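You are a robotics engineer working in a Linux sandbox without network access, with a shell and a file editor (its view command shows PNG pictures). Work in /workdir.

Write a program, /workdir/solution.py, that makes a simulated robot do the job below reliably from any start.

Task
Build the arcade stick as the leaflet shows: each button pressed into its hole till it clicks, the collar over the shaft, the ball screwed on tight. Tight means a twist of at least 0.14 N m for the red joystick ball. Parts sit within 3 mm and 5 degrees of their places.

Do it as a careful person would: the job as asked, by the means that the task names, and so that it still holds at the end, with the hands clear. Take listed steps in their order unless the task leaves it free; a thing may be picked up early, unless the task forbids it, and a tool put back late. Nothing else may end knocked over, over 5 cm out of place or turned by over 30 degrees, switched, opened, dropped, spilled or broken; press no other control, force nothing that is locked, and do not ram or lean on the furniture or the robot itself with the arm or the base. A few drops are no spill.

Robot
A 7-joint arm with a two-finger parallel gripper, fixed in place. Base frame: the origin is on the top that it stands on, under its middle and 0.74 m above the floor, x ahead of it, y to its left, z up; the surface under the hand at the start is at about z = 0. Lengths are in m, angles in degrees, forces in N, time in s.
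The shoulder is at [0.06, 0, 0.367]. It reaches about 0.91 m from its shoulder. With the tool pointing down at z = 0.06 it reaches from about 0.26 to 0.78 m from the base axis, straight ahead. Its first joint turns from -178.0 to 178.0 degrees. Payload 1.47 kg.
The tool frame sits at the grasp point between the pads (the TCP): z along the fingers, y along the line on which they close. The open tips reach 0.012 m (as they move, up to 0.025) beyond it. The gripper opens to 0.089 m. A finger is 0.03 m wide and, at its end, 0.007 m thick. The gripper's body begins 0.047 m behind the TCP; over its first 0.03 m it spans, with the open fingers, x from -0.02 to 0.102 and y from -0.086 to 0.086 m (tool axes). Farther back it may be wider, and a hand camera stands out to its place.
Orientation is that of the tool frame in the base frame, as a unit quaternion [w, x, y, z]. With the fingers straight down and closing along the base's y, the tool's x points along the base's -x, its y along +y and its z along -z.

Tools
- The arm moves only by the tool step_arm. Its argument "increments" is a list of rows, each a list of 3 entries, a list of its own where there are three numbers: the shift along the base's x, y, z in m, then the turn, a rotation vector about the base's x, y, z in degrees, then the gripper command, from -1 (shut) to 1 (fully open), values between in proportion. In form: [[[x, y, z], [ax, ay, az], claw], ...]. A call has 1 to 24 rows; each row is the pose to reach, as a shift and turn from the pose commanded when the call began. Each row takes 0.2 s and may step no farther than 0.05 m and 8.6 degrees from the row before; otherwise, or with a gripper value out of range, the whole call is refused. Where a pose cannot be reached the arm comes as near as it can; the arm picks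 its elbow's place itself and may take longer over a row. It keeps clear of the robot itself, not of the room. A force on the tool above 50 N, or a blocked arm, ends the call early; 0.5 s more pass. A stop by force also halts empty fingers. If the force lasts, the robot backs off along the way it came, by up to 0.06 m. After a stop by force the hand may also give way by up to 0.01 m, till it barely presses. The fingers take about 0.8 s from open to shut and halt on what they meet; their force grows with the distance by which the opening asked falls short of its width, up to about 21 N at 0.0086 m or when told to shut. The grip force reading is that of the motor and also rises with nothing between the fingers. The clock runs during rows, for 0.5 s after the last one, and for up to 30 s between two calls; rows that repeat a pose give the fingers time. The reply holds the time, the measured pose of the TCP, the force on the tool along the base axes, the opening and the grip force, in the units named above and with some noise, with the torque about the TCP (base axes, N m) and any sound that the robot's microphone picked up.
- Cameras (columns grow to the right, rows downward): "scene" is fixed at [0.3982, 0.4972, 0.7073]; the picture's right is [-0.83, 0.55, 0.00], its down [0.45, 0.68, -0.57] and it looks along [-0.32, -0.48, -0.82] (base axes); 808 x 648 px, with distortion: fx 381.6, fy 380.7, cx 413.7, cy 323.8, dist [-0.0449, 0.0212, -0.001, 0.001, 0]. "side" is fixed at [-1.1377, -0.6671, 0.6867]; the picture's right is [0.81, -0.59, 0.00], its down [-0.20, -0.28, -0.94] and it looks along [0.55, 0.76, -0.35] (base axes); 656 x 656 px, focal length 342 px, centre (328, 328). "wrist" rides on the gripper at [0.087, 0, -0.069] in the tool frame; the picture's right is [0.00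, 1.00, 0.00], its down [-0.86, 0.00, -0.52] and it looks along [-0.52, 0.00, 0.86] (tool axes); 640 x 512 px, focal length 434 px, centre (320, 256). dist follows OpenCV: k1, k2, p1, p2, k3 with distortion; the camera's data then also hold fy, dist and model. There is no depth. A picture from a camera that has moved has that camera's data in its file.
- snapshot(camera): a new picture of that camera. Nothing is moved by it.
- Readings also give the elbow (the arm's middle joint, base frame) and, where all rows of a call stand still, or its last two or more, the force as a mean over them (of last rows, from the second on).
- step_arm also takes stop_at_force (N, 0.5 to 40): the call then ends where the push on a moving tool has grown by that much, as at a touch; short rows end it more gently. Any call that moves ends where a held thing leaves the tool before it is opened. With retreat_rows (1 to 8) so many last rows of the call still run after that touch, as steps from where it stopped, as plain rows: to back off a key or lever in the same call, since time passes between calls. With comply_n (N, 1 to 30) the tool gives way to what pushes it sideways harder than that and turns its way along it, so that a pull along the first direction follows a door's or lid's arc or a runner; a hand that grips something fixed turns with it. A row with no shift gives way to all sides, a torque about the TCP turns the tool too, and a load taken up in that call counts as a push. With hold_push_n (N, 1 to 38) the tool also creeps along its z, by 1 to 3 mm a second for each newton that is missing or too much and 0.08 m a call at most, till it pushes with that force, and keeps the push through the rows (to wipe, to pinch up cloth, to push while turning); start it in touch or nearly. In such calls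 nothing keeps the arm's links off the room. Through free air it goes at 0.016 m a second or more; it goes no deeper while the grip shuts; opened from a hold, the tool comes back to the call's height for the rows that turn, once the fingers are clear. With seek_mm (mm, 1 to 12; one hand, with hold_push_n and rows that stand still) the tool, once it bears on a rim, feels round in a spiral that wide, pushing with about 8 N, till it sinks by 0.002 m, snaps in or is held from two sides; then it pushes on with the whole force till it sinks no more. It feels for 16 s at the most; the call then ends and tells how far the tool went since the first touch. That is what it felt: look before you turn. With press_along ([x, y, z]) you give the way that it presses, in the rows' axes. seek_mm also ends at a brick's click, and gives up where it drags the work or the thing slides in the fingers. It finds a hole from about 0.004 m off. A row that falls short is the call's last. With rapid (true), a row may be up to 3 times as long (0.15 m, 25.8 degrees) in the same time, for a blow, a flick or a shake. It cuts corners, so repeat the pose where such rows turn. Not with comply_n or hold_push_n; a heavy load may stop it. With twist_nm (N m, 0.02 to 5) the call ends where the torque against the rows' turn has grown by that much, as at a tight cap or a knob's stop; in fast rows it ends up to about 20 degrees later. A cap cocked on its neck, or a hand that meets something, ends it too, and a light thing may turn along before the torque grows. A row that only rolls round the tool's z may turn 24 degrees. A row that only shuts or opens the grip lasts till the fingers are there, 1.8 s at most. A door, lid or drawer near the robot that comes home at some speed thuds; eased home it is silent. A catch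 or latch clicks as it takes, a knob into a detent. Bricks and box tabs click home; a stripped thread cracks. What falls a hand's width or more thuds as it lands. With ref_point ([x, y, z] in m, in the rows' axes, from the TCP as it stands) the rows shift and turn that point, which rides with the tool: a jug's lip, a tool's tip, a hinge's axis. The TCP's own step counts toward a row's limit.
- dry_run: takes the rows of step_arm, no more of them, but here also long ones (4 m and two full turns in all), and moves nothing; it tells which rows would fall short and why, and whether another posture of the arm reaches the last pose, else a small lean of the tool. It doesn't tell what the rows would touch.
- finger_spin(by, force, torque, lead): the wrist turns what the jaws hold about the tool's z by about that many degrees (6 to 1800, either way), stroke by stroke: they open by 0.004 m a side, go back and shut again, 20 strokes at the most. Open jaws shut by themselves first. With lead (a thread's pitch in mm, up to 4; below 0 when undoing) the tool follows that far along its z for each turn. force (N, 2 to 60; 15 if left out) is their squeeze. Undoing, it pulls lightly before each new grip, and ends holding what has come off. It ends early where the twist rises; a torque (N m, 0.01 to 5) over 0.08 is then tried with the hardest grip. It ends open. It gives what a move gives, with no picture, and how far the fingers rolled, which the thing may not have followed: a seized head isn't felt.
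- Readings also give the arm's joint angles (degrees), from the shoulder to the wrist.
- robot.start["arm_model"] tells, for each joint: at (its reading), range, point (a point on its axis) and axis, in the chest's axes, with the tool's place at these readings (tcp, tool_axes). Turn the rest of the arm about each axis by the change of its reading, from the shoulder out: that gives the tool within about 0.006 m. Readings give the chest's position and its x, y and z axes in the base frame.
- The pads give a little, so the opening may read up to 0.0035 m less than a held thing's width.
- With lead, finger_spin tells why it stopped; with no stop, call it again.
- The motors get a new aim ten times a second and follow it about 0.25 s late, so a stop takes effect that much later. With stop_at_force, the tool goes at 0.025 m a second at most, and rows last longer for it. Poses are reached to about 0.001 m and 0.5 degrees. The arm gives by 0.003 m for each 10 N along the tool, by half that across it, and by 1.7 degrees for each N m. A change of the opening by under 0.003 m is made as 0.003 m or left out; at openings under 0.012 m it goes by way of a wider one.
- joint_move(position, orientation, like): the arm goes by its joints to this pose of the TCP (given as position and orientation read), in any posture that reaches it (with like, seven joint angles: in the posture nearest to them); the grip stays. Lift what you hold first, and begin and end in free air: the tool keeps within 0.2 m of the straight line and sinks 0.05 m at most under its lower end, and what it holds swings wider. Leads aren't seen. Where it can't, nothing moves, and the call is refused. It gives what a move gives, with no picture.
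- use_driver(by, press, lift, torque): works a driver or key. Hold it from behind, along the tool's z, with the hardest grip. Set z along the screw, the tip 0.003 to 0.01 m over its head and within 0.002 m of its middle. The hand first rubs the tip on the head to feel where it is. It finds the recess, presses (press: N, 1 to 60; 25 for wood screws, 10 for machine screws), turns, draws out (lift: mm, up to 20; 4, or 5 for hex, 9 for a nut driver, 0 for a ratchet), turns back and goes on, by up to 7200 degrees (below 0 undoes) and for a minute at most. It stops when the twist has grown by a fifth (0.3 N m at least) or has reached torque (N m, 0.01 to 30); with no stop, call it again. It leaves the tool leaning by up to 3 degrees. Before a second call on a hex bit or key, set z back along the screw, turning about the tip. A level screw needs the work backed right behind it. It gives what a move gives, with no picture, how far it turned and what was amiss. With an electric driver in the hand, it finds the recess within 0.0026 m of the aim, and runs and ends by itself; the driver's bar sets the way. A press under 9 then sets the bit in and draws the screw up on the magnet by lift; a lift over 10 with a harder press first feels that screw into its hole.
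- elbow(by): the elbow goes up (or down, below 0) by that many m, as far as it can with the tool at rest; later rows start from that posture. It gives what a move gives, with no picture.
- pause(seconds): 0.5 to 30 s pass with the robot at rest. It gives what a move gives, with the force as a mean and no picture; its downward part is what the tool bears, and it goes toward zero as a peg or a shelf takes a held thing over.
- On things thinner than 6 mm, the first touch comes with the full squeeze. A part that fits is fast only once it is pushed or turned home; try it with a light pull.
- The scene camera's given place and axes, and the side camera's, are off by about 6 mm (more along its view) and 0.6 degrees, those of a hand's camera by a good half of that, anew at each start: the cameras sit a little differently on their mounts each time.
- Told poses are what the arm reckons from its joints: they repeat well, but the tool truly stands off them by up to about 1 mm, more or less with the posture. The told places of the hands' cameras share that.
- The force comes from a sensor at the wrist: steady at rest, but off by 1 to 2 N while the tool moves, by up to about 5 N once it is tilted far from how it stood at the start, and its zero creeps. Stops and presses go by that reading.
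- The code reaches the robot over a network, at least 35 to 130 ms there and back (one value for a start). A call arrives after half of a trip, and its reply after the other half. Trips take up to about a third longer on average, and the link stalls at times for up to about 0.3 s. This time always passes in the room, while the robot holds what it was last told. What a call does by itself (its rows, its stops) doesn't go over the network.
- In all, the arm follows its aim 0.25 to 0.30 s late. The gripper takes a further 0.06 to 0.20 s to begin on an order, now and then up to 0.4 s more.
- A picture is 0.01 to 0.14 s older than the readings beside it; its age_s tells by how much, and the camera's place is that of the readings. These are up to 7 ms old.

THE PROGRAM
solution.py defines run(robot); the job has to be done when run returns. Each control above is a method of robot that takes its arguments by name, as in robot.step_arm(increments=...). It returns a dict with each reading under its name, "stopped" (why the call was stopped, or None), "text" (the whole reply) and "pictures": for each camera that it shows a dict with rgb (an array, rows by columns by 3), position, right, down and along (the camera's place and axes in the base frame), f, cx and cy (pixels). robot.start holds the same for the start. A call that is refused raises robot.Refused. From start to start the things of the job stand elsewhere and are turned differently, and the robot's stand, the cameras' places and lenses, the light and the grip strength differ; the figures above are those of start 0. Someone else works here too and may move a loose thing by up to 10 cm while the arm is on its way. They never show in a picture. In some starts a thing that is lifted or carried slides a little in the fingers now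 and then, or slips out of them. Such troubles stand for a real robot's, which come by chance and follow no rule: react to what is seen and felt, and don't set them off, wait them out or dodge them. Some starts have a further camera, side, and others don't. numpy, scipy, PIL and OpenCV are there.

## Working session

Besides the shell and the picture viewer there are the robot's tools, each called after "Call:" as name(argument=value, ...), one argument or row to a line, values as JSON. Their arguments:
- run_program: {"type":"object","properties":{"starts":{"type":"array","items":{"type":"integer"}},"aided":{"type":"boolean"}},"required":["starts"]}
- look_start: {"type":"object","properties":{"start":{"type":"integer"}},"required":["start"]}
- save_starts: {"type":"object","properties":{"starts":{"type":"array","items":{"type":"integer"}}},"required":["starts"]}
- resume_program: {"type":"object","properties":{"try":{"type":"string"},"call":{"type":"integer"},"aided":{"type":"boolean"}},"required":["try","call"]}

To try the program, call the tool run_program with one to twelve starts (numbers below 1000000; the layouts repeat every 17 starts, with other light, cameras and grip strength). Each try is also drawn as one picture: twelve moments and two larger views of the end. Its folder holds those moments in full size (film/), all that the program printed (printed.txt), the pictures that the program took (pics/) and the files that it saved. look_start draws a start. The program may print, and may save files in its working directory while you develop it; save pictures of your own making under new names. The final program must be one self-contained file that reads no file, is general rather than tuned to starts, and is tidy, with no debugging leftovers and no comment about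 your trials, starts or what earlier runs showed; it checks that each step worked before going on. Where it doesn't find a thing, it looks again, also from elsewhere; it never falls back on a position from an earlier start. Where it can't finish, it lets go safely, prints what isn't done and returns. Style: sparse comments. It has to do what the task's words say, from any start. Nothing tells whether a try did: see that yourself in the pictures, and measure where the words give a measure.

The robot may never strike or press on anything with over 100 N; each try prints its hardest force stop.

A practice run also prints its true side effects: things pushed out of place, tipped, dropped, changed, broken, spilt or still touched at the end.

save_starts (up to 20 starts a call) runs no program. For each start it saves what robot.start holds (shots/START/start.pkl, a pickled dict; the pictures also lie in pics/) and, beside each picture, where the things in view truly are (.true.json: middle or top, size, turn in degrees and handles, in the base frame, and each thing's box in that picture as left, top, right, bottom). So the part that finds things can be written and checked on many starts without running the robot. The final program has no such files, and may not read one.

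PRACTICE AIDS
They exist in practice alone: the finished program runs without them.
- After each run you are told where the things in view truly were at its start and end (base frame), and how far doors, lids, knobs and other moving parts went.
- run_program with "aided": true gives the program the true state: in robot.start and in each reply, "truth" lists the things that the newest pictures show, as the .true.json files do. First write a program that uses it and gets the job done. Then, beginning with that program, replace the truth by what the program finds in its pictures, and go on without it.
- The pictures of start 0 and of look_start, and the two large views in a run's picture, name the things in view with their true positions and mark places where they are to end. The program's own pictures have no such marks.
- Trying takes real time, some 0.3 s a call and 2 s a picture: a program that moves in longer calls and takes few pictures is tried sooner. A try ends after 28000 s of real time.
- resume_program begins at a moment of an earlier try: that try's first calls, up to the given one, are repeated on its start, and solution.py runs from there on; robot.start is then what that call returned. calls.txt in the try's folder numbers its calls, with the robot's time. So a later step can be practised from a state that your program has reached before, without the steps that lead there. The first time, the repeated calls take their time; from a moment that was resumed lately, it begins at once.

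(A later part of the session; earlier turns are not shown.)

```bash
cd /workdir && sed -n 520,1010p solution.py
```

```text
    fits = [posed(kind, centres[contrast.argmax()], axis) for contrast in (brighter, apart)
            for axis in directions(24 if shape.rings else 1)]
    for distance in (0.005, 0.003, 0.002):
        fits = [fit_part(views, part, spread, distance, True) for part in fits]
        fits = sorted(fits, key=lambda part: -part.share)[:4]
        best = fits[0]
        if shape.rings:
            fits += [posed(kind, middle(best) - 0.003 * best.axis, best.axis * [-1, -1, z]) for z in (-1, 1)]
            fits += [posed(kind, middle(best), axis) for axis in (UP, -UP)]
    return best


def stands_out(views, part):
    """Whether a fitted part shows its colour against the ground; a tray's empty ring has only the outline."""
    shape, steps = SHAPES[part.kind], []
    for view in views:
        spokes = shape.radius * circle(1, 0, 16)[:, 0] @ view.axes.T
        pixels = view.project(middle(part) + np.array([0.5 * spokes, 1.5 * spokes]))
        inner, outer = np.median(view.sample(view.tone(shape.colour), pixels), axis=1)
        steps.append(inner - outer)
    return np.median(steps) > 18


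def ball_axis(views, centre):
    """The ball's axis by its hole, a dark round spot, if a view shows that."""
    ways = directions(3000)
    rings = circle(1, 0, 12)[:, 0] @ turn([lean(way) for way in ways]).transpose(0, 2, 1)
    contrast = np.zeros(len(ways))
    for view in views:
        red = cv2.GaussianBlur(view.rgb[..., 0], (0, 0), 0.7)
        inner, outer = (view.project(centre + height * ways[:, None] + radius * rings)
                        for height, radius in ((0.0158, 0.0017), (0.0166, 0.0052)))
        dark, bright = view.sample(red, inner).mean(1), view.sample(red, outer).min(1)
        shown = view.sees(outer).all(1) & (ways @ unit(view.eye - centre) > 0.45)
        contrast = np.maximum(contrast, shown * (bright - dark) / (bright + 20))
    return -ways[contrast.argmax()] if contrast.max() > 0.12 else None


# A stance is the tool's x, y, z, then swing (the hand camera's bearing from straight outwards),
# pitch (camera up) and roll.
SHOULDER = np.array([0.06, 0.0, 0.0])
OPEN = 0.089
TIP = 0.0244
CAMERA = np.array([0.087, 0.0, -0.069])
WRIST, WRIST_RADIUS = np.array([-0.076, 0.0, -0.247]), 0.08
FLIP = np.diag([1.0, -1.0, -1.0])

# The wrist folds over, to either side, for work close to the base.
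Posture = namedtuple("Posture", "like swings farthest")
PLAIN = Posture((0, 10, 0, 140, 0, 30, 0), (-120, 120), 0.70)
POSTURES = [PLAIN, Posture((-50, 20, 60, 145, 150, -30, -150), (-240, 0), 0.55),
            Posture((50, 20, -60, 145, -150, -30, 150), (0, 240), 0.55)]


class Setback(Exception):
    """A step went wrong and may be tried again."""


class OutOfReach(Setback):
    pass


def azimuth(point):
    return np.arctan2(point[1], point[0] - SHOULDER[0])


def radius_of(points):
    return np.hypot(points[..., 0] - SHOULDER[0], points[..., 1])


def at_radius(stance, radius):
    stance = np.array(stance, float)
    stance[:2] = SHOULDER[:2] + radius * unit(stance[:2] - SHOULDER[:2])
    return stance


def at_height(stance, z):
    return np.r_[stance[:2], z, stance[3:]]


def tool_axes(stance):
    return turn(UP * (azimuth(stance) + stance[3])) @ turn([stance[5], -stance[4], 0.0]) @ FLIP


def stance_for(point, offset, swing, tilt):
    """The stance that brings an offset (tool frame) to a point."""
    position = point - tool_axes([*point, swing, *tilt]) @ offset
    return np.r_[position, swing + wrap(azimuth(point) - azimuth(position)), tilt]


def slant(axis, pitch):
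    """How far from upright an axis (tool frame) lies with the tool at this pitch."""
    return np.arccos(np.clip(axis[0] * np.sin(pitch) - axis[2] * np.cos(pitch), -1, 1))


def reach(stance, posture):
    """The least and the greatest distance from the base axis at which a stance can be taken."""
    z, swing, pitch, roll = stance[2:]
    least = np.interp(z, [0.15, 0.2], [0.27, 0.258]) if posture is PLAIN else max(
        np.interp(z, [0.045, 0.09, 0.11, 0.12, 0.14, 0.3], [0.145, 0.157, 0.167, 0.18, 0.205, 0.25]),
        np.interp(abs(np.degrees(wrap(swing))), [40, 60, 90, 120, 180], [0.14, 0.165, 0.185, 0.2, 0.26]))
    gain = 0.24 * (np.sin(pitch) * np.cos(swing) - roll * np.sin(swing))
    return least + gain, posture.farthest + gain


def in_reach(stance, posture):
    return at_radius(stance, np.clip(radius_of(stance), *reach(stance, posture)))


def resample(path, pace):
    """Stances along a path, at most a row's shift and turn apart, without its first."""
    path = np.array(path)
    steps = np.diff(path, axis=0)
    spin = abs(np.diff(np.unwrap([azimuth(s) for s in path])) + steps[:, 3]) + np.linalg.norm(steps[:, 4:], axis=1)
    rows = np.maximum(np.linalg.norm(steps[:, :3], axis=1) / pace, np.degrees(spin) / 7.5)
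    total = np.r_[0, np.cumsum(rows + 1e-9)]
    at = np.linspace(0, total[-1], int(np.ceil(total[-1])) + 1)[1:]
    return list(np.array([np.interp(at, total, column) for column in path.T]).T)


def hand_points(opening):
    """Points on the fingers, the gripper's body, the camera and the wrist (tool frame)."""
    side = opening / 2
    sections = [(TIP, 0.013, side + 0.007), (0.01, 0.015, side + 0.011), (-0.02, 0.018, side + 0.026),
                (-0.047, 0.02, side + 0.042), (-0.08, 0.035, 0.07), (-0.13, 0.05, 0.05), (-0.2, 0.05, 0.05)]
    points = [(x * a, y * b, z) for z, x, y in sections for a in (-1, 0, 1)
              for b in ((-1, 1) if z > -0.03 else (-1, -0.5, 0, 0.5, 1))]
    points += [(x, y, z) for x, z in ((0.07, -0.08), (0.1, -0.06), (0.117, -0.09), (-0.06, -0.075), (-0.06, -0.12))
               for y in (-0.018, 0.018)]
    return np.array(points)


class Arm:
    def __init__(self, robot):
        self.robot, self.posture, self.opening, self.heard = robot, PLAIN, OPEN, ""
        self.read(robot.start)

    def read(self, reading):
        w, x, y, z = reading["orientation"]
        self.position, self.axes = np.array(reading["position"]), Rotation.from_quat([x, y, z, w]).as_matrix()
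        self.width, self.stopped = reading["grip_width"], reading["stopped"]
        self.force, self.torque = np.array(reading["ft_force"]), np.array(reading["wrist_torque"])
        self.heard += "".join(line for line in reading["text"].splitlines() if line.startswith("heard"))
        tilt = lean(-self.axes[:, 2])
        ahead = turn(-tilt) @ self.axes[:, 0]
        heading = np.arctan2(ahead[1], ahead[0])
        roll, pitch, _ = turn(-UP * heading) @ tilt
        roughly = -np.radians(reading["joint angles"][4] + reading["joint angles"][6])
        self.swing = roughly + wrap(heading - azimuth(self.position) - roughly)
        self.stance = np.r_[self.position, self.swing, -pitch, roll]

    def row(self, shift, rotvec=(0, 0, 0)):
        return [list(map(float, shift)), list(map(float, np.degrees(rotvec))), 2 * self.opening / OPEN - 1]

    def rows(self, stances, position, axes):
        rows, last = [], np.zeros(3)
        for stance in stances:
            short = Rotation.from_matrix(tool_axes(stance) @ axes.T).as_rotvec()
            last = min(short, short - 2 * np.pi * unit(short), key=lambda rotvec: np.linalg.norm(rotvec - last))
            rows.append(self.row(stance[:3] - position, last))
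        return rows

    def follow(self, legs, pace=0.04, **options):
        """Goes along legs of stances, pausing between them; tells whether it got to the end."""
        path = [self.stance]
        for leg in legs:
            path += resample([path[-1], *leg], pace)
            path.append(path[-1])
        position, axes = self.position, self.axes
        for first in range(1, len(path), 22):
            part = path[first:first + 22]
            self.read(self.robot.step_arm(increments=self.rows(part, position, axes), **options))
            if self.stopped:
                return False
            position, axes = part[-1][:3], tool_axes(part[-1])
        return np.linalg.norm(self.position - position) < 0.005

    def can_follow(self, stances):
        picks = np.unique(np.round(np.linspace(0, len(stances) - 1, 24)).astype(int))
        try:
            reply = self.robot.dry_run(increments=self.rows(np.array(stances)[picks], self.position, self.axes))
        except self.robot.Refused:
            return False
        return "fall short" not in reply["text"]

    def shift(self, by, pace=0.01, **options):
        count = int(np.clip(np.ceil(np.linalg.norm(by) / pace), 1, 23))
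        rows = [self.row(np.multiply(by, k / count)) for k in (*range(1, count + 1), count)]
        self.read(self.robot.step_arm(increments=rows, **options))
        return not self.stopped

    def grip(self, opening):
        self.opening = opening
        self.read(self.robot.step_arm(increments=[self.row(np.zeros(3))]))

    def jump(self, stance, posture):
        """Goes by the joints; tells whether the arm took that posture."""
        like = np.array(posture.like) + np.degrees([azimuth(stance), 0, 0, 0, 0, 0, -stance[3]])
        x, y, z, w = Rotation.from_matrix(tool_axes(stance)).as_quat()
        try:
            reply = self.robot.joint_move(position=stance[:3].tolist(), orientation=[w, x, y, z],
                                          like=np.clip(like, -170, 170).tolist())
        except self.robot.Refused:
            return False
        self.read(reply)
        fifth = reply["joint angles"][4]
        self.posture = POSTURES[0 if abs(fifth) < 75 else 1 if fifth > 0 else 2]
        return self.posture is posture


HIGH = 0.31
SURE = 0.6

# Walls may stand further than this beside the case and behind the leaflet's foot.
BESIDE, BEHIND = 0.58, 0.17


class Bench:
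    """What is known of the table, and the hand's ways over it."""

    def __init__(self, robot):
        self.robot, self.arm = robot, Arm(robot)
        self.fix = np.zeros(6)
        self.case = self.leaflet = self.held = self.laid = None
        self.parts, self.odd, self.hints, self.tidy, self.misses, self.left = [], [], [], [], [], []
        self.seated, self.fitted, self.fallen = [], [], {}
        self.chosen, self.failed = self.arm.stance, []

    def scene(self):
        return View(self.robot.snapshot(camera="scene")["pictures"]["scene"])

    def look(self):
        arm = self.arm
        view = View(self.robot.snapshot(camera="wrist")["pictures"]["wrist"], self.fix)
        arm.position = arm.stance[:3] = view.told - arm.axes @ CAMERA
        side, tip = arm.width / 2, np.interp(arm.width, [0.035, 0.05, 0.07, OPEN], [TIP, 0.0225, 0.0185, 0.012])
        for sign in (-1, 1):
            for sections in (((tip + 0.001, 0.014, 0.008), (tip - 0.03, 0.017, 0.012)),
                             ((tip - 0.016, 0.012, 0.016), (tip - 0.045, 0.017, 0.023), (tip - 0.07, 0.02, 0.03))):
                corners = [(x * a, sign * (side + b), z) for z, x, y in sections for a in (-1, 1) for b in (0, y)]
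                view.hide(arm.position + np.array(corners) @ arm.axes.T)
        return view

    def on_case(self, place, z):
        return to_base(self.case, [*place, z])

    def behind_case(self, view, point):
        return point[2] < PANEL / 2 and over_case(self.case, view.on_level(view.project(point), PANEL)[0])

    def room(self, points):
        """How far points are from the leaflet, the walls, the robot's plate and its column."""
        x, y, z = np.moveaxis(points, -1, 0)
        gaps = [np.maximum.reduce([abs(x + 0.003) - 0.143, abs(y - 0.05) - 0.18, z - 0.102]), radius_of(points) - 0.065]
        if self.leaflet is not None:
            u, v, _ = np.moveaxis(to_local(self.leaflet, points), -1, 0)
            front = z * np.cos(LEAFLET_SLOPE) - v * np.sin(LEAFLET_SLOPE)
            gaps += [np.maximum.reduce([abs(u) - LEAFLET_HALF, front, z - 0.27]), BEHIND - v,
                     BESIDE - abs(to_local(self.case, points)[..., 0])]
        return np.minimum.reduce(gaps)

    def hand(self, stance, opening):
        return stance[:3] + hand_points(opening) @ tool_axes(stance).T

    def clearance(self, stance, opening):
        """The room round the hand and, where a steep pitch brings it low, round the wrist."""
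        gap = self.room(self.hand(stance, opening)).min()
        if abs(stance[4]) < 0.45:
            return gap
        return min(gap, self.room(stance[:3] + tool_axes(stance) @ (WRIST * [np.sign(stance[4]), 0, 1])) - WRIST_RADIUS)

    def strays(self, stance):
        """Whether a stance is low over ground away from the robot, the case and the trays."""
        known = any(np.linalg.norm((stance[:3] - spot)[:2]) < 0.1 for spot in self.tidy)
        return stance[2] < 0.16 and radius_of(stance) > 0.3 and not (known or over_case(self.case, stance[:3], 0.13))

    def cost(self, stance, opening, posture, others):
        """Grows as the hand nears something, hangs over unknown ground or winds up its wrist."""
        points = self.hand(stance, opening)
        local = to_local(self.case, points)
        beside = (abs(local[:, :2]) - CASE_HALF).max(1)
        fingertips = hand_points(opening)[:, 2] > 0
        gaps = [np.maximum(beside, points[:, 2] - np.where(fingertips, PANEL, SEAT + BUTTON)), points[:, 2]]
        tops = [(self.on_case(SHAFT, 0.11 if "ball" in self.fitted else SHAFT_TOP), 0.018)]
        for top, radius in tops + [(middle(part) + 0.018 * UP, SHAPES[part.kind].radius) for part in others]:
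            gaps.append(np.maximum(np.linalg.norm((points - top)[:, :2], axis=1) - radius, points[:, 2] - top[2]))
        stray = np.min([beside] + [np.linalg.norm((points - spot)[:, :2], axis=1) for spot in self.tidy], axis=0)
        wrist = (posture.like[6] - np.degrees(stance[3])) / 150
        cramped = (posture is PLAIN and stance[2] < 0.15) * max(0, 0.32 - radius_of(stance)) / 0.025
        tight = sum(2 * max(0, 1 - gap.min() / 0.008) ** 2 for gap in gaps)
        return (4 * max(0, 1 - self.clearance(stance, opening) / 0.03) ** 2 + tight + cramped + 0.3 * wrist ** 4
                + 8 * np.max(np.clip(stray - 0.06, 0, 0.06) * (points[:, 2] < 0.125)))

    def options(self, point, offset, opening, tilt=(0, 0), others=()):
        """Stances that bring an offset to a point, as (cost, posture, stance), for each posture."""
        found = []
        for posture in POSTURES:
            for swing in np.radians(np.arange(posture.swings[0], posture.swings[1] + 1, 10)):
                stance = stance_for(point, np.array(offset), swing, tilt)
                least, most = reach(stance, posture)
                if least <= radius_of(stance) <= most and self.clearance(stance, opening) > -0.008:
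                    found.append((self.cost(stance, opening, posture, others), posture, stance))
        return found

    def route(self, goal):
        """Up, across and down, high enough to clear the leaflet and far enough from the base."""
        arm = self.arm
        tall = 0.11 if "ball" in self.fitted else SHAFT_TOP
        lowest = tall + 0.012 + (TIP if self.held is None else max(0.037, self.held.foot[2]))
        opening = max(arm.width, arm.opening)
        wanted = min(0.015, *(self.clearance(s, opening) - 0.003 for s in (arm.stance, goal)))
        for z in [*np.arange(lowest, HIGH, 0.04), HIGH]:
            corners = [arm.stance, *(at_height(s, max(z, s[2])) for s in (arm.stance, goal)), goal]
            legs = [[in_reach(s, arm.posture) for s in resample(pair, 0.012)] for pair in zip(corners, corners[1:])
                    if np.linalg.norm(pair[1] - pair[0]) > 0.003]
            if all(self.clearance(s, opening) > wanted for leg in legs for s in leg):
                break
        return [*legs[:-1], [*legs[-1][:-1], goal]] if legs else [[goal]]

    def is_clear(self, path):
        """Whether the hand stays off the leaflet and the robot, or at least gets no deeper in."""
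        gaps = [self.clearance(stance, self.arm.opening) for stance in (self.arm.stance, *path)]
        return gaps[-1] > 0.002 and min(gaps) > min(gaps[0], 0) - 0.003

    def move(self, legs):
        guard = {"stop_at_force": 8} if any(self.strays(stance) for leg in legs for stance in leg) else {}
        if not self.arm.follow(legs, 0.04 if self.held is None else 0.028, **guard):
            raise Setback(f"the hand didn't get there ({self.arm.stopped})")

    def change_posture(self, posture):
        """Takes a posture afresh, by way of the plain one; tells whether that worked."""
        arm = self.arm
        for step in [posture] if posture is arm.posture or PLAIN in (posture, arm.posture) else [PLAIN, posture]:
            side = sum(step.swings) + sum(arm.posture.swings)
            bearings = np.clip(azimuth(arm.position), -0.9, 0.9) + np.radians(np.arange(-60, 61, 15))
            spots = [np.r_[SHOULDER + [0.27 * np.cos(a), 0.27 * np.sin(a), 0.23], np.sign(side) * np.pi / 2, 0, 0]
                     for a in bearings]
            spots.sort(key=lambda s: 0.1 * np.linalg.norm(s[:3] - arm.position) - min(self.room(s[:3]), 0.2))
            for spot in spots[:3]:
                self.move(self.route(spot))
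                if arm.jump(spot, step):
                    break
            else:
                return False
        return True

    def approach(self, options, height):
        """Goes to a height above the best of the options that the arm can take, and returns that stance."""
        arm = self.arm

        def effort(option):
            cost, posture, stance = option
            failures = sum(np.linalg.norm((stance - other) * [20, 20, 20, 1, 2, 2]) < 0.5 for other in self.failed)
            return cost + 0.5 * failures + (0.04 * abs(stance[3] - arm.swing) if posture is arm.posture else 0.6)

        # The posture can only be changed with an empty hand.
        options = sorted((option for option in options if self.held is None or option[1] is arm.posture), key=effort)
        options = [option for option in options if option[0] < options[0][0] + 4]
        for posture in dict.fromkeys(option[1] for option in options):
            for afresh in [False] * (posture is arm.posture) + [True] * (self.held is None):
                if afresh and not self.change_posture(posture):
                    continue
                stances = [stance for _, way, stance in options if way is posture]
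                for rank in np.unique(np.geomspace(1, len(stances), 12).astype(int)):
                    stance = stances[rank - 1]
                    above = at_height(stance, max(height, stance[2]))
                    while above[2] > stance[2] + 0.004 and reach(above, posture)[0] > radius_of(above):
                        above[2] -= 0.004
                    legs = self.route(above)
                    path = sum(legs, [])
                    if self.is_clear(path) and arm.can_follow([*path, stance]):
                        self.chosen = stance
                        self.move(legs)
                        return stance
        raise OutOfReach("the place is out of reach")

    def view_of(self, point, height, side=None):
        """A wrist picture of a point from about this height and, if given, with about this swing."""
        options = []
        for posture in POSTURES if height < 0.2 or self.held is not None else [PLAIN]:
            for swing in np.radians(np.arange(posture.swings[0], posture.swings[1] + 1, 15)):
                if side is None or abs(wrap(swing - side)) < (0.6 if height < 0.2 else 0.1):
                    stance = in_reach(np.r_[point[:2], height, swing, 0, 0], posture)
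                    x, y, z = (point - stance[:3]) @ tool_axes(stance) - CAMERA
                    aside = np.hypot(np.arctan2(-x, z) - 0.42, 0.7 * y / np.hypot(x, z))
                    options.append((self.cost(stance, OPEN, posture, []) + 8 * aside ** 2, posture, stance))
        self.approach(options, height)
        return self.look()

    def views_round(self, point):
        """Near pictures of a point from three sides."""
        self.arm.opening, views = OPEN, []
        for side in sorted((-2.1, 0, 2.1), key=lambda side: abs(wrap(side - self.arm.swing))):
            with suppress(OutOfReach):
                views.append(self.view_of(point, max(0.135, point[2] + 0.09), side))
        return views

    def find_case(self, view):
        """Looks for the case where it was and, short of a clear match, anywhere in the picture."""
        pose, _, share = fit_case([view], self.case, self.seated)
        if share < 0.75:
            other, _, rival = fit_case([view], search_case(view)[0], self.seated)
            pose, share = (other, rival) if rival > share + 0.03 else (pose, share)
        if share > 0.55:
            self.case = pose
        return share > 0.55

    def case_spots(self):
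        """Places to look at for the case: where the scene camera shows it, then all round."""
        pose, score = search_case(self.scene())
        spots = [SHOULDER + [0.34 * np.cos(a), 0.34 * np.sin(a), PANEL] for a in (0.0, 0.7, -0.7, 1.4, -1.4)]
        return [np.r_[pose[:2], PANEL]] * (score > 0.7) + spots

    def regain_case(self):
        if self.find_case(self.view_of(self.on_case((0, 0), PANEL), 0.19)):
            return
        if not any(self.find_case(self.view_of(spot, HIGH)) for spot in self.case_spots()):
            raise Setback("the case is nowhere to be seen")

    def survey(self):
        """Finds the case and the leaflet, and learns how the hand camera sits on its mount."""
        arm = self.arm
        arm.follow([[at_height(at_radius(arm.stance, 0.33), max(arm.position[2], 0.33))]])
        spots = self.case_spots()
        self.case = np.r_[spots[0][:2], 0.0]
        arm.jump(np.r_[at_radius(spots[0], 0.34)[:2], 0.33, np.copysign(np.pi / 2, arm.swing), 0, 0], PLAIN)
        for _ in range(len(spots)):
            views = [self.view_of(spots.pop(0), HIGH, np.copysign(np.pi / 2, arm.swing))]
            arm.jump(arm.stance * [1, 1, 1, -1, 0, 0], PLAIN)
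            views.append(self.look())
            (pose, score), (other, _) = sorted(map(search_case, views), key=lambda found: -found[1])
            if score < 0.7:
                continue
            spots.insert(0, np.r_[pose[:2], PANEL])
            if np.linalg.norm((other - pose)[:2]) < 0.03:
                pose[:2] = (pose + other)[:2] / 2
            pose, fix, share = fit_case(views, pose, self.seated, self.fix)
            if share < 0.6:
                continue
            self.case, self.fix = pose, fix
            self.leaflet, score = search_leaflet([self.scene(), *views], pose)
            if score < 0.3:
                self.leaflet = np.r_[self.on_case((0, CASE_HALF[1] + 0.02), 0)[:2], pose[2]]
            for view in views:
                self.add_hints(view)
            views += [self.view_of(self.on_case(place, PANEL), 0.17) for place in (SHAFT, HOLES[2][1])]
            pose, fix, share = fit_case(views, pose, self.seated, fix)
            if share > 0.6:
                self.case, self.fix = pose, fix
                return
        raise Setback("the case is nowhere to be seen")

    def built_in(self, point, holes=None):
        places = [HOLES[i][1] for i in holes or self.seated] + [SHAFT] * bool(self.fitted)
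        return any(np.linalg.norm(to_local(self.case, point)[:2] - place) < 0.018 for place in places)

    def loose_blobs(self, view, centre, half):
        """Spots of colour that are neither printed on the leaflet nor already built in."""
        u, w = np.array([[-1, 1, 1, -1], [0, 0, 1, 1]])
        board = to_base(self.leaflet, on_leaflet(u * (LEAFLET_HALF + 0.005), w * (LEAFLET_SLANT + 0.01) - 0.005))
        rim = np.concatenate([np.linspace(board[i - 1], board[i], 30) for i in range(4)])
        rim = rim[(rim - view.eye) @ view.axes[:, 2] > 0.05]
        if len(rim) > 2:
            view.hide(rim)
        # A green circuit board shows through the open holes.
        holes = {} if "green" in self.fallen else {"green": range(len(HOLES))}
        return [(colour, pixel, contrast) for colour, pixel, contrast in blobs(view, centre, half)
                if not self.built_in(view.on_level(pixel, PANEL + 0.003)[0], holes.get(colour))]

    def add_hints(self, view):
        for colour, pixel, contrast in self.loose_blobs(view, self.case, 0.6):
            spot = view.on_level(pixel, 0.022)[0]
            odds = contrast - max(0, np.linalg.norm(spot[:2] - self.case[:2]) - 0.35)
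            if 0.12 < radius_of(spot) < 0.85 and abs(azimuth(spot)) < 1.9 and odds > 0 and self.room(spot) > 0:
                self.hints.append((odds * (0.3 if over_case(self.case, spot, 0.02) else 1), colour, spot))

    def scan(self, view):
        """Renews from a near view the lists of upright parts and of spots that match none."""
        def shown(point):
            return view.sees(view.project(point + 0.02 * circle(1, 0, 6)[:, 0])).all() and view.scale(point) > 1400

        def gone(old):
            return shown(middle(old)) or any(np.linalg.norm(middle(old) - middle(new)) < 0.025 for new in parts + odd)

        parts, odd = [], []
        for colour, pixel, contrast in self.loose_blobs(view, self.arm.position, 0.3):
            level = PANEL if over_case(self.case, view.on_level(pixel, PANEL + 0.012)[0]) else TRAY
            spot = view.on_level(pixel, level + 0.014)[0]
            if view.scale(spot) > 1100:
                part = identify(view, colour, pixel, level)
                if part.share > SURE:
                    parts.append(part)
```

```bash
cd /workdir && sed -n 1010,1500p solution.py
```

```text
                    parts.append(part)
                elif contrast > 0.4 or level == TRAY:
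                    odd.append(posed(colour, spot, UP, contrast))
        self.parts = parts + [old for old in self.parts if not gone(old)]
        self.odd = odd + [old for old in self.odd if not gone(old)]
        self.hints = [hint for hint in self.hints if not shown(hint[2])]
        self.tidy += [part.foot for part in parts if abs(part.foot[2] - TRAY) < 0.0025]

    def inspect(self, point):
        with suppress(OutOfReach):
            self.scan(self.view_of(point, 0.19))

    def examine(self, guess):
        """Tells from three sides which part, if any, lies about there, and which way up."""
        near, colour = middle(guess), SHAPES[guess.kind].colour
        views = self.views_round(near)
        for view in views:
            self.scan(view)
            if not over_case(self.case, near):
                view.hide([self.on_case(np.multiply(CASE_HALF, k), PANEL) for k in product((-1, 1), repeat=2)])
        loose = {"ball", "collar", *(hole[0] for i, hole in enumerate(HOLES) if i not in self.seated)}
        fits = [any_pose(views, kind, near) for kind in sorted(loose) if views and SHAPES[kind].colour == colour]
        fits = [part for part in fits if part.share > (0.53 if stands_out(views, part) else 0.82)]
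        part = max(fits, key=lambda part: part.share, default=None)
        if part is None or self.built_in(middle(part)):
            return None
        if part.kind == "ball":
            centre, axis = middle(part), ball_axis(views, middle(part))
            if axis is None and self.laid and np.linalg.norm(centre - middle(self.laid)) < 0.04:
                # With its hole out of sight, the ball lies as it was put down, turned by the way it has rolled.
                axis = turn(np.cross(UP, centre - middle(self.laid)) / SHAPES["ball"].radius) @ self.laid.axis
            part = posed("ball", centre, UP if axis is None else axis, part.share)
        self.forget(part)
        self.parts.append(part)
        return part

    def forget(self, part):
        self.parts, self.odd = ([other for other in known if np.linalg.norm(middle(other) - middle(part)) > 0.02]
                                for known in (self.parts, self.odd))

    def nearness(self, kind, spot):
        return np.exp(-np.linalg.norm((spot - self.fallen.get(kind, spot))[:2]) / 0.2)

    def odds(self, kind, guess):
        """How much it is worth examining a guess for a fallen part; what lies on the case comes first."""
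        colour, spot = SHAPES[kind].colour, middle(guess)
        if SHAPES[guess.kind].colour != colour or self.built_in(spot) or self.room(spot) < 0:
            return 0.0
        misses = sum(other == kind and np.linalg.norm(spot - place) < 0.02 for other, place in self.misses)
        return (guess.share * self.nearness(kind, spot) * 0.1 ** misses * (1 if guess.kind in (kind, colour) else 0.3)
                * (20 if over_case(self.case, spot) else 1))

    def search(self, kind):
        """Looks for a part in ever more places, and yields before and after each look."""
        near = [(-0.26, 0), (0.26, 0), (0, 0)]
        wide = [(x, y) for y in (-0.17, 0.08) for x in (-0.2, 0.2, 0, -0.4, 0.4)]
        yield
        for places in ([], near, wide):
            if places:
                self.add_hints(self.scene())
            for place in [None, *places]:
                if place:
                    yield self.inspect(self.on_case(place, TRAY))
                for _ in range(3):
                    hints = [hint for hint in self.hints if hint[1] == SHAPES[kind].colour]
                    if hints:
                        best = max(hints, key=lambda hint: hint[0] * self.nearness(kind, hint[2]))
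                        self.hints = [hint for hint in self.hints if hint is not best]
                        yield self.inspect(best[2])

    def find(self, kind):
        """A loose part of a kind. Once one has fallen, none is trusted to stand until it has been examined."""
        for _ in self.search(kind):
            parts = [part for part in self.parts if part.kind == kind and not self.built_in(part.foot)]
            if parts and kind not in self.fallen:
                return min(parts, key=lambda part: radius_of(part.foot))
            for _ in range(2 * (kind in self.fallen)):
                guess = max(self.parts + self.odd + self.left, key=partial(self.odds, kind), default=None)
                if guess and self.odds(kind, guess) > 0.02:
                    part = self.examine(guess)
                    if part and part.kind == kind:
                        return part
                    self.misses.append((kind, middle(guess)))
        self.fallen.setdefault(kind, self.on_case((0, 0), 0))
        raise Setback(f"the {kind} part is nowhere to be seen")


# Height on the part at which it is held, how far beyond the TCP, and the width there.
GRIPS = {kind: (0.0235, 0.016, 2 * shape.radius) for kind, shape in SHAPES.items()}
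GRIPS.update(collar=(0.0125, 0.0205, 0.018), ball=(0.016, 0.017, 0.035))
BALL_SEAT = 0.075
TWIST = 0.2
TRIES = 8
PITCHES = (0.0, -0.14, 0.14, -0.28, 0.28, -0.42, 0.42)
OFF_CENTRE = (0.0, -0.006, 0.006)

# A fallen part is stood up on a free patch of the panel, by pitching the hand between taking and releasing it.
PATCH = (-0.005, 0.045)
SWEEP = np.linspace(-0.6, 1.05, 12)
DEEP = np.array([0.0, 0.0, 0.017])
TURNS = 6


def left_to_turn(kind, angle):
    """How badly a part is put down at this slant; a collar that can't stand yet is best laid on its side."""
    return 1.2 + abs(angle - 2.2) / 2 if kind == "collar" and angle > 1.2 else angle


class Builder(Bench):
    """The steps of the build."""

    def __init__(self, robot):
        super().__init__(robot)
        self.grasped, self.begun = None, False

    def neighbours(self, part):
        """The parts that may be in the hand's way."""
        return [other for other in self.parts + (self.odd + self.buttons() if self.fallen else [])
                if np.linalg.norm(middle(other) - middle(part)) > 0.02]

    def buttons(self):
        return [Part(HOLES[i][0], self.on_case(HOLES[i][1], SEAT), UP, 1.0) for i in self.seated]

    def descend(self, stance, pace, force):
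        """Lowers the fingers to a stance, feeling their way below the buttons' tops; tells whether they got there."""
        free = max(stance[2] + 0.03, SEAT + BUTTON + TIP + 0.004)
        self.move([[at_height(stance, min(free, self.arm.position[2]))]])
        return self.arm.follow([[stance]], pace, stop_at_force=force)

    def grasp(self, part, stance):
        """Shuts the fingers on a part, as seen from a stance, and lifts it."""
        arm = self.arm
        foot = (part.foot - stance[:3]) @ arm.axes
        arm.grip(0.0)
        self.forget(part)
        self.held = self.grasped = Part(part.kind, foot * [1, 0, 1], part.axis @ arm.axes, 1.0)
        self.begun, self.laid, self.left = True, None, []

    def comes_up(self, height, pace, force):
        """Lifts the hand; tells whether nothing held it back with this force."""
        pressing = float(np.clip(self.arm.force[2], 0, 30))
        return self.arm.shift((height + 0.0003 * pressing) * UP, pace, stop_at_force=force + pressing)

    def landings(self):
        """Stances that hold a part over the free patch, with room to take it again at any pitch."""
        point = self.on_case(PATCH, PANEL + 0.02)
        return [(cost + abs(np.cos(stance[3])), posture, stance) for pitch in SWEEP
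                for cost, posture, stance in self.options(point, DEEP, 0.045, (pitch, 0), self.buttons())]

    def take_fallen(self, part):
        """Takes a part that doesn't stand across its widest place, so that it can be turned furthest."""
        arm, shape = self.arm, SHAPES[part.kind]
        if part.kind == "collar":
            height = GRIPS["collar"][0] if part.axis[2] > 0.8 else 0.0012
        else:
            height = GRIPS[part.kind][0] if part.axis[2] > -0.35 or part.kind == "ball" else 0.009
        point, opening = part.foot + height * part.axis, 2 * shape.radius + 0.02
        floor = PANEL if over_case(self.case, point) else 0.0
        point[2] = max(point[2], floor + TIP - DEEP[2] + 0.002)
        cheapest = {(way, end[4]): cost for cost, way, end in sorted(self.landings(), key=lambda option: -option[0])}
        others, options = self.neighbours(part), []
        for pitch, ahead in product(SWEEP if floor else PITCHES, OFF_CENTRE):
            for cost, posture, stance in self.options(point, DEEP + [ahead, 0, 0], opening, (pitch, 0), others):
                axis = part.axis @ tool_axes(stance)
                then = min((later + 6 * left_to_turn(part.kind, slant(axis, end))
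                            for (way, end), later in cheapest.items() if way is posture), default=20)
                awkward = 20 * axis[1] ** 2 * (part.kind != "ball") + 300 * abs(ahead) + 9 * abs(pitch) * (not floor)
                options.append((3 * cost + then + awkward, posture, stance))
        arm.opening = opening
        if not self.descend(self.approach(options, 0.14), 0.002, 4):
            arm.shift(0.001 * UP)
        self.grasp(part, arm.stance)
        if not self.holding() or not arm.shift(0.02 * UP, 0.005):
            self.left = [part._replace(share=0.15)]
            raise Setback(f"the fallen {part.kind} part didn't come up")

    def set_down(self):
        """Puts the held part on the free patch, as near to upright as the wrist allows."""
        arm, held = self.arm, self.held
        stance = self.approach([(cost + 6 * left_to_turn(held.kind, slant(held.axis, stance[4])), posture, stance)
                                for cost, posture, stance in self.landings()], 0.14)
        if arm.follow([[at_height(stance, stance[2] + 0.008)]], 0.01, stop_at_force=5):
            arm.shift(-0.023 * UP, 0.001, stop_at_force=3)
        if not self.holding():
            raise Setback(f"the {held.kind} part has slipped out")
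        self.laid = Part(held.kind, self.foot(), arm.axes @ held.axis, 1.0)
        self.parts.append(self.laid)
        self.fallen[held.kind] = self.laid.foot
        self.let_go()
        arm.shift(0.04 * UP)

    def standing(self, kind):
        """A loose part of a kind that stands upright, or has been stood up again."""
        for _ in range(TURNS):
            part = self.find(kind)
            if part.axis[2] > np.cos(0.3 if kind == "ball" else 0.1):
                return posed(kind, middle(part), UP)
            self.take_fallen(part)
            self.set_down()
        raise Setback(f"the {kind} part won't stand")

    def pick(self, kind, goal):
        """Takes a part in a way that also suits setting it down with its foot at goal."""
        arm = self.arm
        height, depth, width = GRIPS[kind]
        opening = width + 0.016
        part = self.standing(kind)
        point, others, options = part.foot + height * UP, self.neighbours(part), []
        for ahead, pitch in product(OFF_CENTRE if kind in self.fallen else [0.0], PITCHES):
            awkward, offset = 6 * abs(pitch) + 100 * abs(ahead), [ahead, 0, depth + 0.009 * abs(pitch)]
            if any(option[0] < awkward for option in options):
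                continue
            onward = self.options(goal + height * UP, offset, width, (pitch, 0))
            for cost, posture, stance in self.options(point, offset, opening, (pitch, 0), others):
                then = [later + 0.04 * abs(end[3] - stance[3]) for later, way, end in onward if way is posture]
                options.append((cost + min(then, default=20) + awkward, posture, stance))
        arm.opening = opening
        stance = self.approach(options, 0.12)
        tilt, offset = stance[4:], (point - stance[:3]) @ tool_axes(stance)

        def aim(view):
            seen = best_fit(view, around(part, 0.004), (0.004, 0.004, 0.002, 0), 0.003)
            if seen.share < 0.5:
                self.forget(part)
                raise Setback(f"the {kind} part isn't where it was")
            level = min((0.0, TRAY, PANEL), key=lambda z: abs(z - seen.foot[2]))
            if abs(level - seen.foot[2]) < 0.0025:
                seen = fit_part([view], seen._replace(foot=np.r_[seen.foot[:2], level]), (0.004, 0.004, 0, 0), 0.002)
            return seen, stance_for(seen.foot + height * UP, offset, stance[3], tilt)

        view = self.look()
        if kind not in self.fallen or not self.behind_case(view, part.foot):
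            part, stance = aim(view)
        if not self.descend(stance, 0.01, 6):
            raise Setback("the fingers met something")
        view = self.look()
        if not self.behind_case(view, part.foot):
            part, stance = aim(view)
        if np.linalg.norm(stance[:3] - arm.position) > 0.001:
            self.move([[stance]])
        else:
            stance = arm.stance
        self.grasp(part, stance)
        if abs(arm.width - width + 0.0005) > 0.003:
            self.let_go()
            raise Setback(f"the {kind} part isn't properly in the fingers")
        if not arm.shift(0.015 * UP, 0.005):
            raise Setback(f"the {kind} part didn't come up")

    def holding(self):
        return self.held is not None and self.arm.width > 0.6 * GRIPS[self.held.kind][2]

    def see_held(self, view):
        """Measures how the part sits in the fingers, and hides it from the view."""
        arm, shape = self.arm, SHAPES[self.held.kind]
        if not self.holding():
            raise Setback(f"the {self.held.kind} part has slipped out")
        was = self.grasped._replace(foot=arm.position + arm.axes @ self.grasped.foot, axis=arm.axes @ self.grasped.axis)
        guesses = [was._replace(foot=was.foot - slide * UP) for slide in (0, 0.003, 0.006, 0.009)]
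        part = best_fit(view, guesses, (0.0002, 0.001, 0.003, 0.003), 0.002, True)
        askew = False
        if part.share < 0.8:
            tilts = [turn(angle * arm.axes[:, 1]) @ was.axis for angle in ((0, -0.2, 0.2) if shape.rings else (0,))]
            guesses = [guess._replace(foot=middle(guess) - shape.middle * axis, axis=axis)
                       for guess in guesses for axis in tilts]
            loose = best_fit(view, guesses, (0.004, 0.001, 0.004, 0.2 * bool(shape.rings)), 0.004, True)
            askew = loose.share > part.share + 0.15
            part = loose if askew else part
        if part.share < 0.45:
            raise Setback(f"the {part.kind} part isn't in the fingers as it was")
        self.held = part._replace(foot=(part.foot - arm.position) @ arm.axes, axis=part.axis @ arm.axes)
        if askew:
            self.grasped = self.held
        view.hide(part.foot + 1.05 * surface(shape) @ turn(lean(part.axis)).T)

    def upright(self):
        """The tilt of the tool that stands the held part upright."""
        tilt = lean(FLIP @ self.held.axis)
        return tilt[1], -tilt[0]

    def hover(self, place, level, spare=0.0):
        """Brings the held part's foot just above a place on the case, by what the camera sees of both."""
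        arm = self.arm
        options = self.options(self.on_case(place, level), self.held.foot, arm.width, self.upright())
        options = [option for option in options if np.degrees(option[2][3] - spare) >= option[1].swings[0] - 1]
        swing = self.approach(options, SHAFT_TOP + 0.012 + self.held.foot[2])[3]
        for _ in range(5):
            view, expected = self.look(), self.on_case(place, level)
            self.see_held(view)
            if not self.find_case(view):
                self.regain_case()
                raise Setback("the case was out of sight")
            if np.linalg.norm(self.on_case(place, level) - expected) > 0.01:
                raise Setback("the case has moved")
            goal = stance_for(self.on_case(place, level + 0.004), self.held.foot, swing, self.upright())
            close = np.linalg.norm(goal[:3] - arm.position) < 0.0015
            if not close or np.linalg.norm((goal[:3] - arm.position)[:2]) > 0.0003:
                self.move([[at_height(goal, max(goal[2], arm.position[2]))], [goal]][bool(close):])
            if close:
                return
        raise Setback("the part can't be lined up")

    def foot(self):
        return self.arm.position + self.arm.axes @ self.held.foot

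    def lower_onto(self, level, depth, enough):
        """Lowers the held part into a hole or over the shaft, feeling round for it if it bears on the rim."""
        arm = self.arm
        for _ in range(2):
            freely = arm.shift((level - depth - self.foot()[2]) * UP, 0.003, stop_at_force=12)
            if not freely or self.foot()[2] < level - enough:
                break
        if self.foot()[2] > level - enough / 2 and self.holding():
            arm.read(self.robot.step_arm(increments=[arm.row(np.zeros(3))] * 2, hold_push_n=6, seek_mm=3,
                                         press_along=[0, 0, -1]))
        if self.foot()[2] > level - enough:
            raise Setback(f"the {self.held.kind} part doesn't go in")

    def let_go(self):
        self.arm.grip(max(self.arm.width, GRIPS[self.held.kind][2]) + 0.009)
        self.held = None

    def seen_at(self, view, kind, place, levels):
        """The part that stands at a place on the case with its foot near one of the levels, if there is one."""
        self.find_case(view)
        guesses = [Part(kind, self.on_case(place, z), UP, 0.0) for z in levels]
        part = best_fit(view, guesses, (0.0005, 0.0005, 0.003, 0), 0.003, place == SHAFT)
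        if part.share > 0.45 and np.linalg.norm(part.foot - self.on_case(place, part.foot[2])) < 0.0025:
            return part

    def press(self, place, top):
        """Presses a button that lies in its hole with the shut fingertips, till it clicks."""
        arm = self.arm
        point, tilt = self.on_case(place, top + 0.006), (-0.14 * (radius_of(self.on_case(place, 0)) < 0.17), 0)
        if np.linalg.norm(point - arm.position) > 0.04:
            self.approach(self.options(point, [0, 0, TIP], 0.0, tilt), 0.12)
        self.move([[stance_for(point, [0, 0, TIP], arm.swing, tilt)]])
        arm.grip(0.0)
        arm.heard = ""
        arm.shift((SEAT + BUTTON - 0.007 - point[2]) * UP, 0.0015, stop_at_force=32)
        proud = (arm.position + TIP * arm.axes[:, 2])[2] - SEAT - BUTTON
        arm.shift(0.018 * UP, 0.006)
        if "snap" not in arm.heard and "click" not in arm.heard and proud > 0.0008:
            raise Setback("the button didn't click")

    def fit_button(self, index, again):
        colour, place, _ = HOLES[index]
        levels = SEAT + np.array([0.002, 0.009, 0.016])
        button = again and self.seen_at(self.view_of(self.on_case(place, PANEL), 0.14), colour, place, levels)
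        if not button:
            if self.held is None:
                self.pick(colour, self.on_case(place, PANEL))
            self.hover(place, PANEL)
            self.lower_onto(PANEL, 0.005, 0.0018)
            self.let_go()
            button = self.seen_at(self.look(), colour, place, levels)
        if not button:
            raise Setback("the button isn't in its hole")
        self.press(place, button.foot[2] + BUTTON)
        self.seated.append(index)

    def on_shaft(self, kind, levels):
        """The height of a part's foot on the shaft, or infinity where it isn't there."""
        part = self.seen_at(self.view_of(self.on_case(SHAFT, levels[0]), levels[0] + 0.09), kind, SHAFT, levels)
        return part.foot[2] if part else np.inf

    def fit_collar(self, again):
        if not again or self.on_shaft("collar", [PANEL]) > PANEL + 0.0025:
            if self.held is None:
                self.pick("collar", self.on_case(SHAFT, SHAFT_TOP))
            self.hover(SHAFT, SHAFT_TOP)
            self.lower_onto(SHAFT_TOP, SHAFT_TOP - PANEL - 0.002, 0.02)
            self.let_go()
            if self.on_shaft("collar", [PANEL]) > PANEL + 0.0025:
                raise Setback("the collar isn't down on the panel")
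        self.fitted.append("collar")

    def start_thread(self):
        """Sets the held ball on the shaft and turns it till a light pull shows that the thread has taken."""
        arm = self.arm
        self.hover(SHAFT, SHAFT_TOP + 0.001, np.pi / 2)
        arm.shift(-0.009 * UP, 0.001, stop_at_force=3)
        foot, tilt = self.foot(), arm.stance[4:]
        arm.follow([[stance_for(foot, self.held.foot, arm.swing - angle, tilt)
                     for angle in np.linspace(0, np.pi / 2, 13)]], hold_push_n=3)
        if not self.comes_up(0.005, 0.0005, 3) and self.holding():
            return self.let_go()
        if self.holding() and "ball" in self.fallen:
            # Its hole must lie askew underneath: turning the ball over brings that into sight.
            self.held = self.held._replace(foot=2 * middle(self.held) - self.held.foot, axis=-self.held.axis)
            self.set_down()
        self.fallen["ball"] = self.arm.position
        raise Setback("the thread didn't take")

    def tighten(self, foot):
        arm = self.arm
        height, depth, width = GRIPS["ball"]
        arm.opening = width + 0.016
        stance = self.approach(self.options(self.on_case(SHAFT, foot + height), [0, 0, depth], arm.opening), 0.15)
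        self.move([[stance]])
        for _ in range(8):
            arm.read(self.robot.finger_spin(by=1080, force=20, torque=TWIST, lead=1.15))
            if arm.stopped:
                break
        tight = "torque asked for" in (arm.stopped or "")
        if self.on_shaft("ball", [BALL_SEAT]) > BALL_SEAT + 0.002 or not tight:
            raise Setback("the ball isn't tight")

    def fit_ball(self, again):
        levels = [SHAFT_TOP, BALL_SEAT + 0.002]
        foot = self.on_shaft("ball", levels) if again else np.inf
        if foot > SHAFT_TOP + 0.003:
            self.fitted = ["collar"]
            if self.held is None:
                self.pick("ball", self.on_case(SHAFT, SHAFT_TOP))
            self.start_thread()
            self.fitted.append("ball")
            foot = self.on_shaft("ball", levels)
        if foot > SHAFT_TOP + 0.003:
            raise Setback("the ball isn't on the shaft")
        self.tighten(foot)

    def recover(self, kind, afresh):
        """Gets clear after a setback and takes a new look; to begin afresh, a held part is put down."""
        arm = self.arm
        if self.holding() and not self.comes_up(0.015, 0.002, 6) and self.holding():
            self.let_go()
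        if not self.holding():
            arm.shift(0.03 * UP)
            if self.begun:
                self.held, self.fallen[kind] = None, arm.position
            self.inspect(at_height(arm.position, 0.022))
        self.regain_case()
        if self.held is None:
            self.scan(self.look())
        elif afresh:
            self.set_down()

    def steps(self):
        """The leaflet's steps: what each is called, its kind of part, and how it is done."""
        for colour in dict.fromkeys(hole[0] for hole in HOLES):
            holes = [i for i, hole in enumerate(HOLES) if hole[0] == colour]
            for i in sorted(holes, key=lambda i: radius_of(self.on_case(HOLES[i][1], 0))):
                yield f"{colour} button", colour, partial(self.fit_button, i)
        yield "collar", "collar", self.fit_collar
        yield "ball", "ball", self.fit_ball

    def carry_out(self, name, kind, step):
        self.begun, self.failed = False, []
        for attempt in range(TRIES):
            try:
                if attempt and kind:
                    self.recover(kind, attempt % 3 == 0)
                step(self.begun and self.held is None)
                return True
            except (Setback, self.robot.Refused) as setback:
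                print(f"{name}: {setback}")
                self.failed.append(self.chosen)
        return False

    def withdraw(self):
        """Puts down whatever is still held and parks the hand high over the case."""
        arm = self.arm
        with suppress(Setback, self.robot.Refused):
            if self.holding():
                self.set_down()
        with suppress(self.robot.Refused):
            if self.holding():
                arm.follow([[at_height(arm.stance, 0.03)]], 0.005, stop_at_force=4)
                self.let_go()
            arm.follow(self.route(in_reach(np.r_[self.case[:2], 0.22, arm.swing, 0, 0], arm.posture)))


def run(robot):
    builder = Builder(robot)
    if not builder.carry_out("survey", None, lambda again: builder.survey()):
        print("not done: the whole job")
        return
    steps = list(builder.steps())
    while steps and builder.carry_out(*steps[0]):
        steps.pop(0)
    builder.withdraw()
    print("not done: " + ", ".join(name for name, _, _ in steps) if steps else "done")
```

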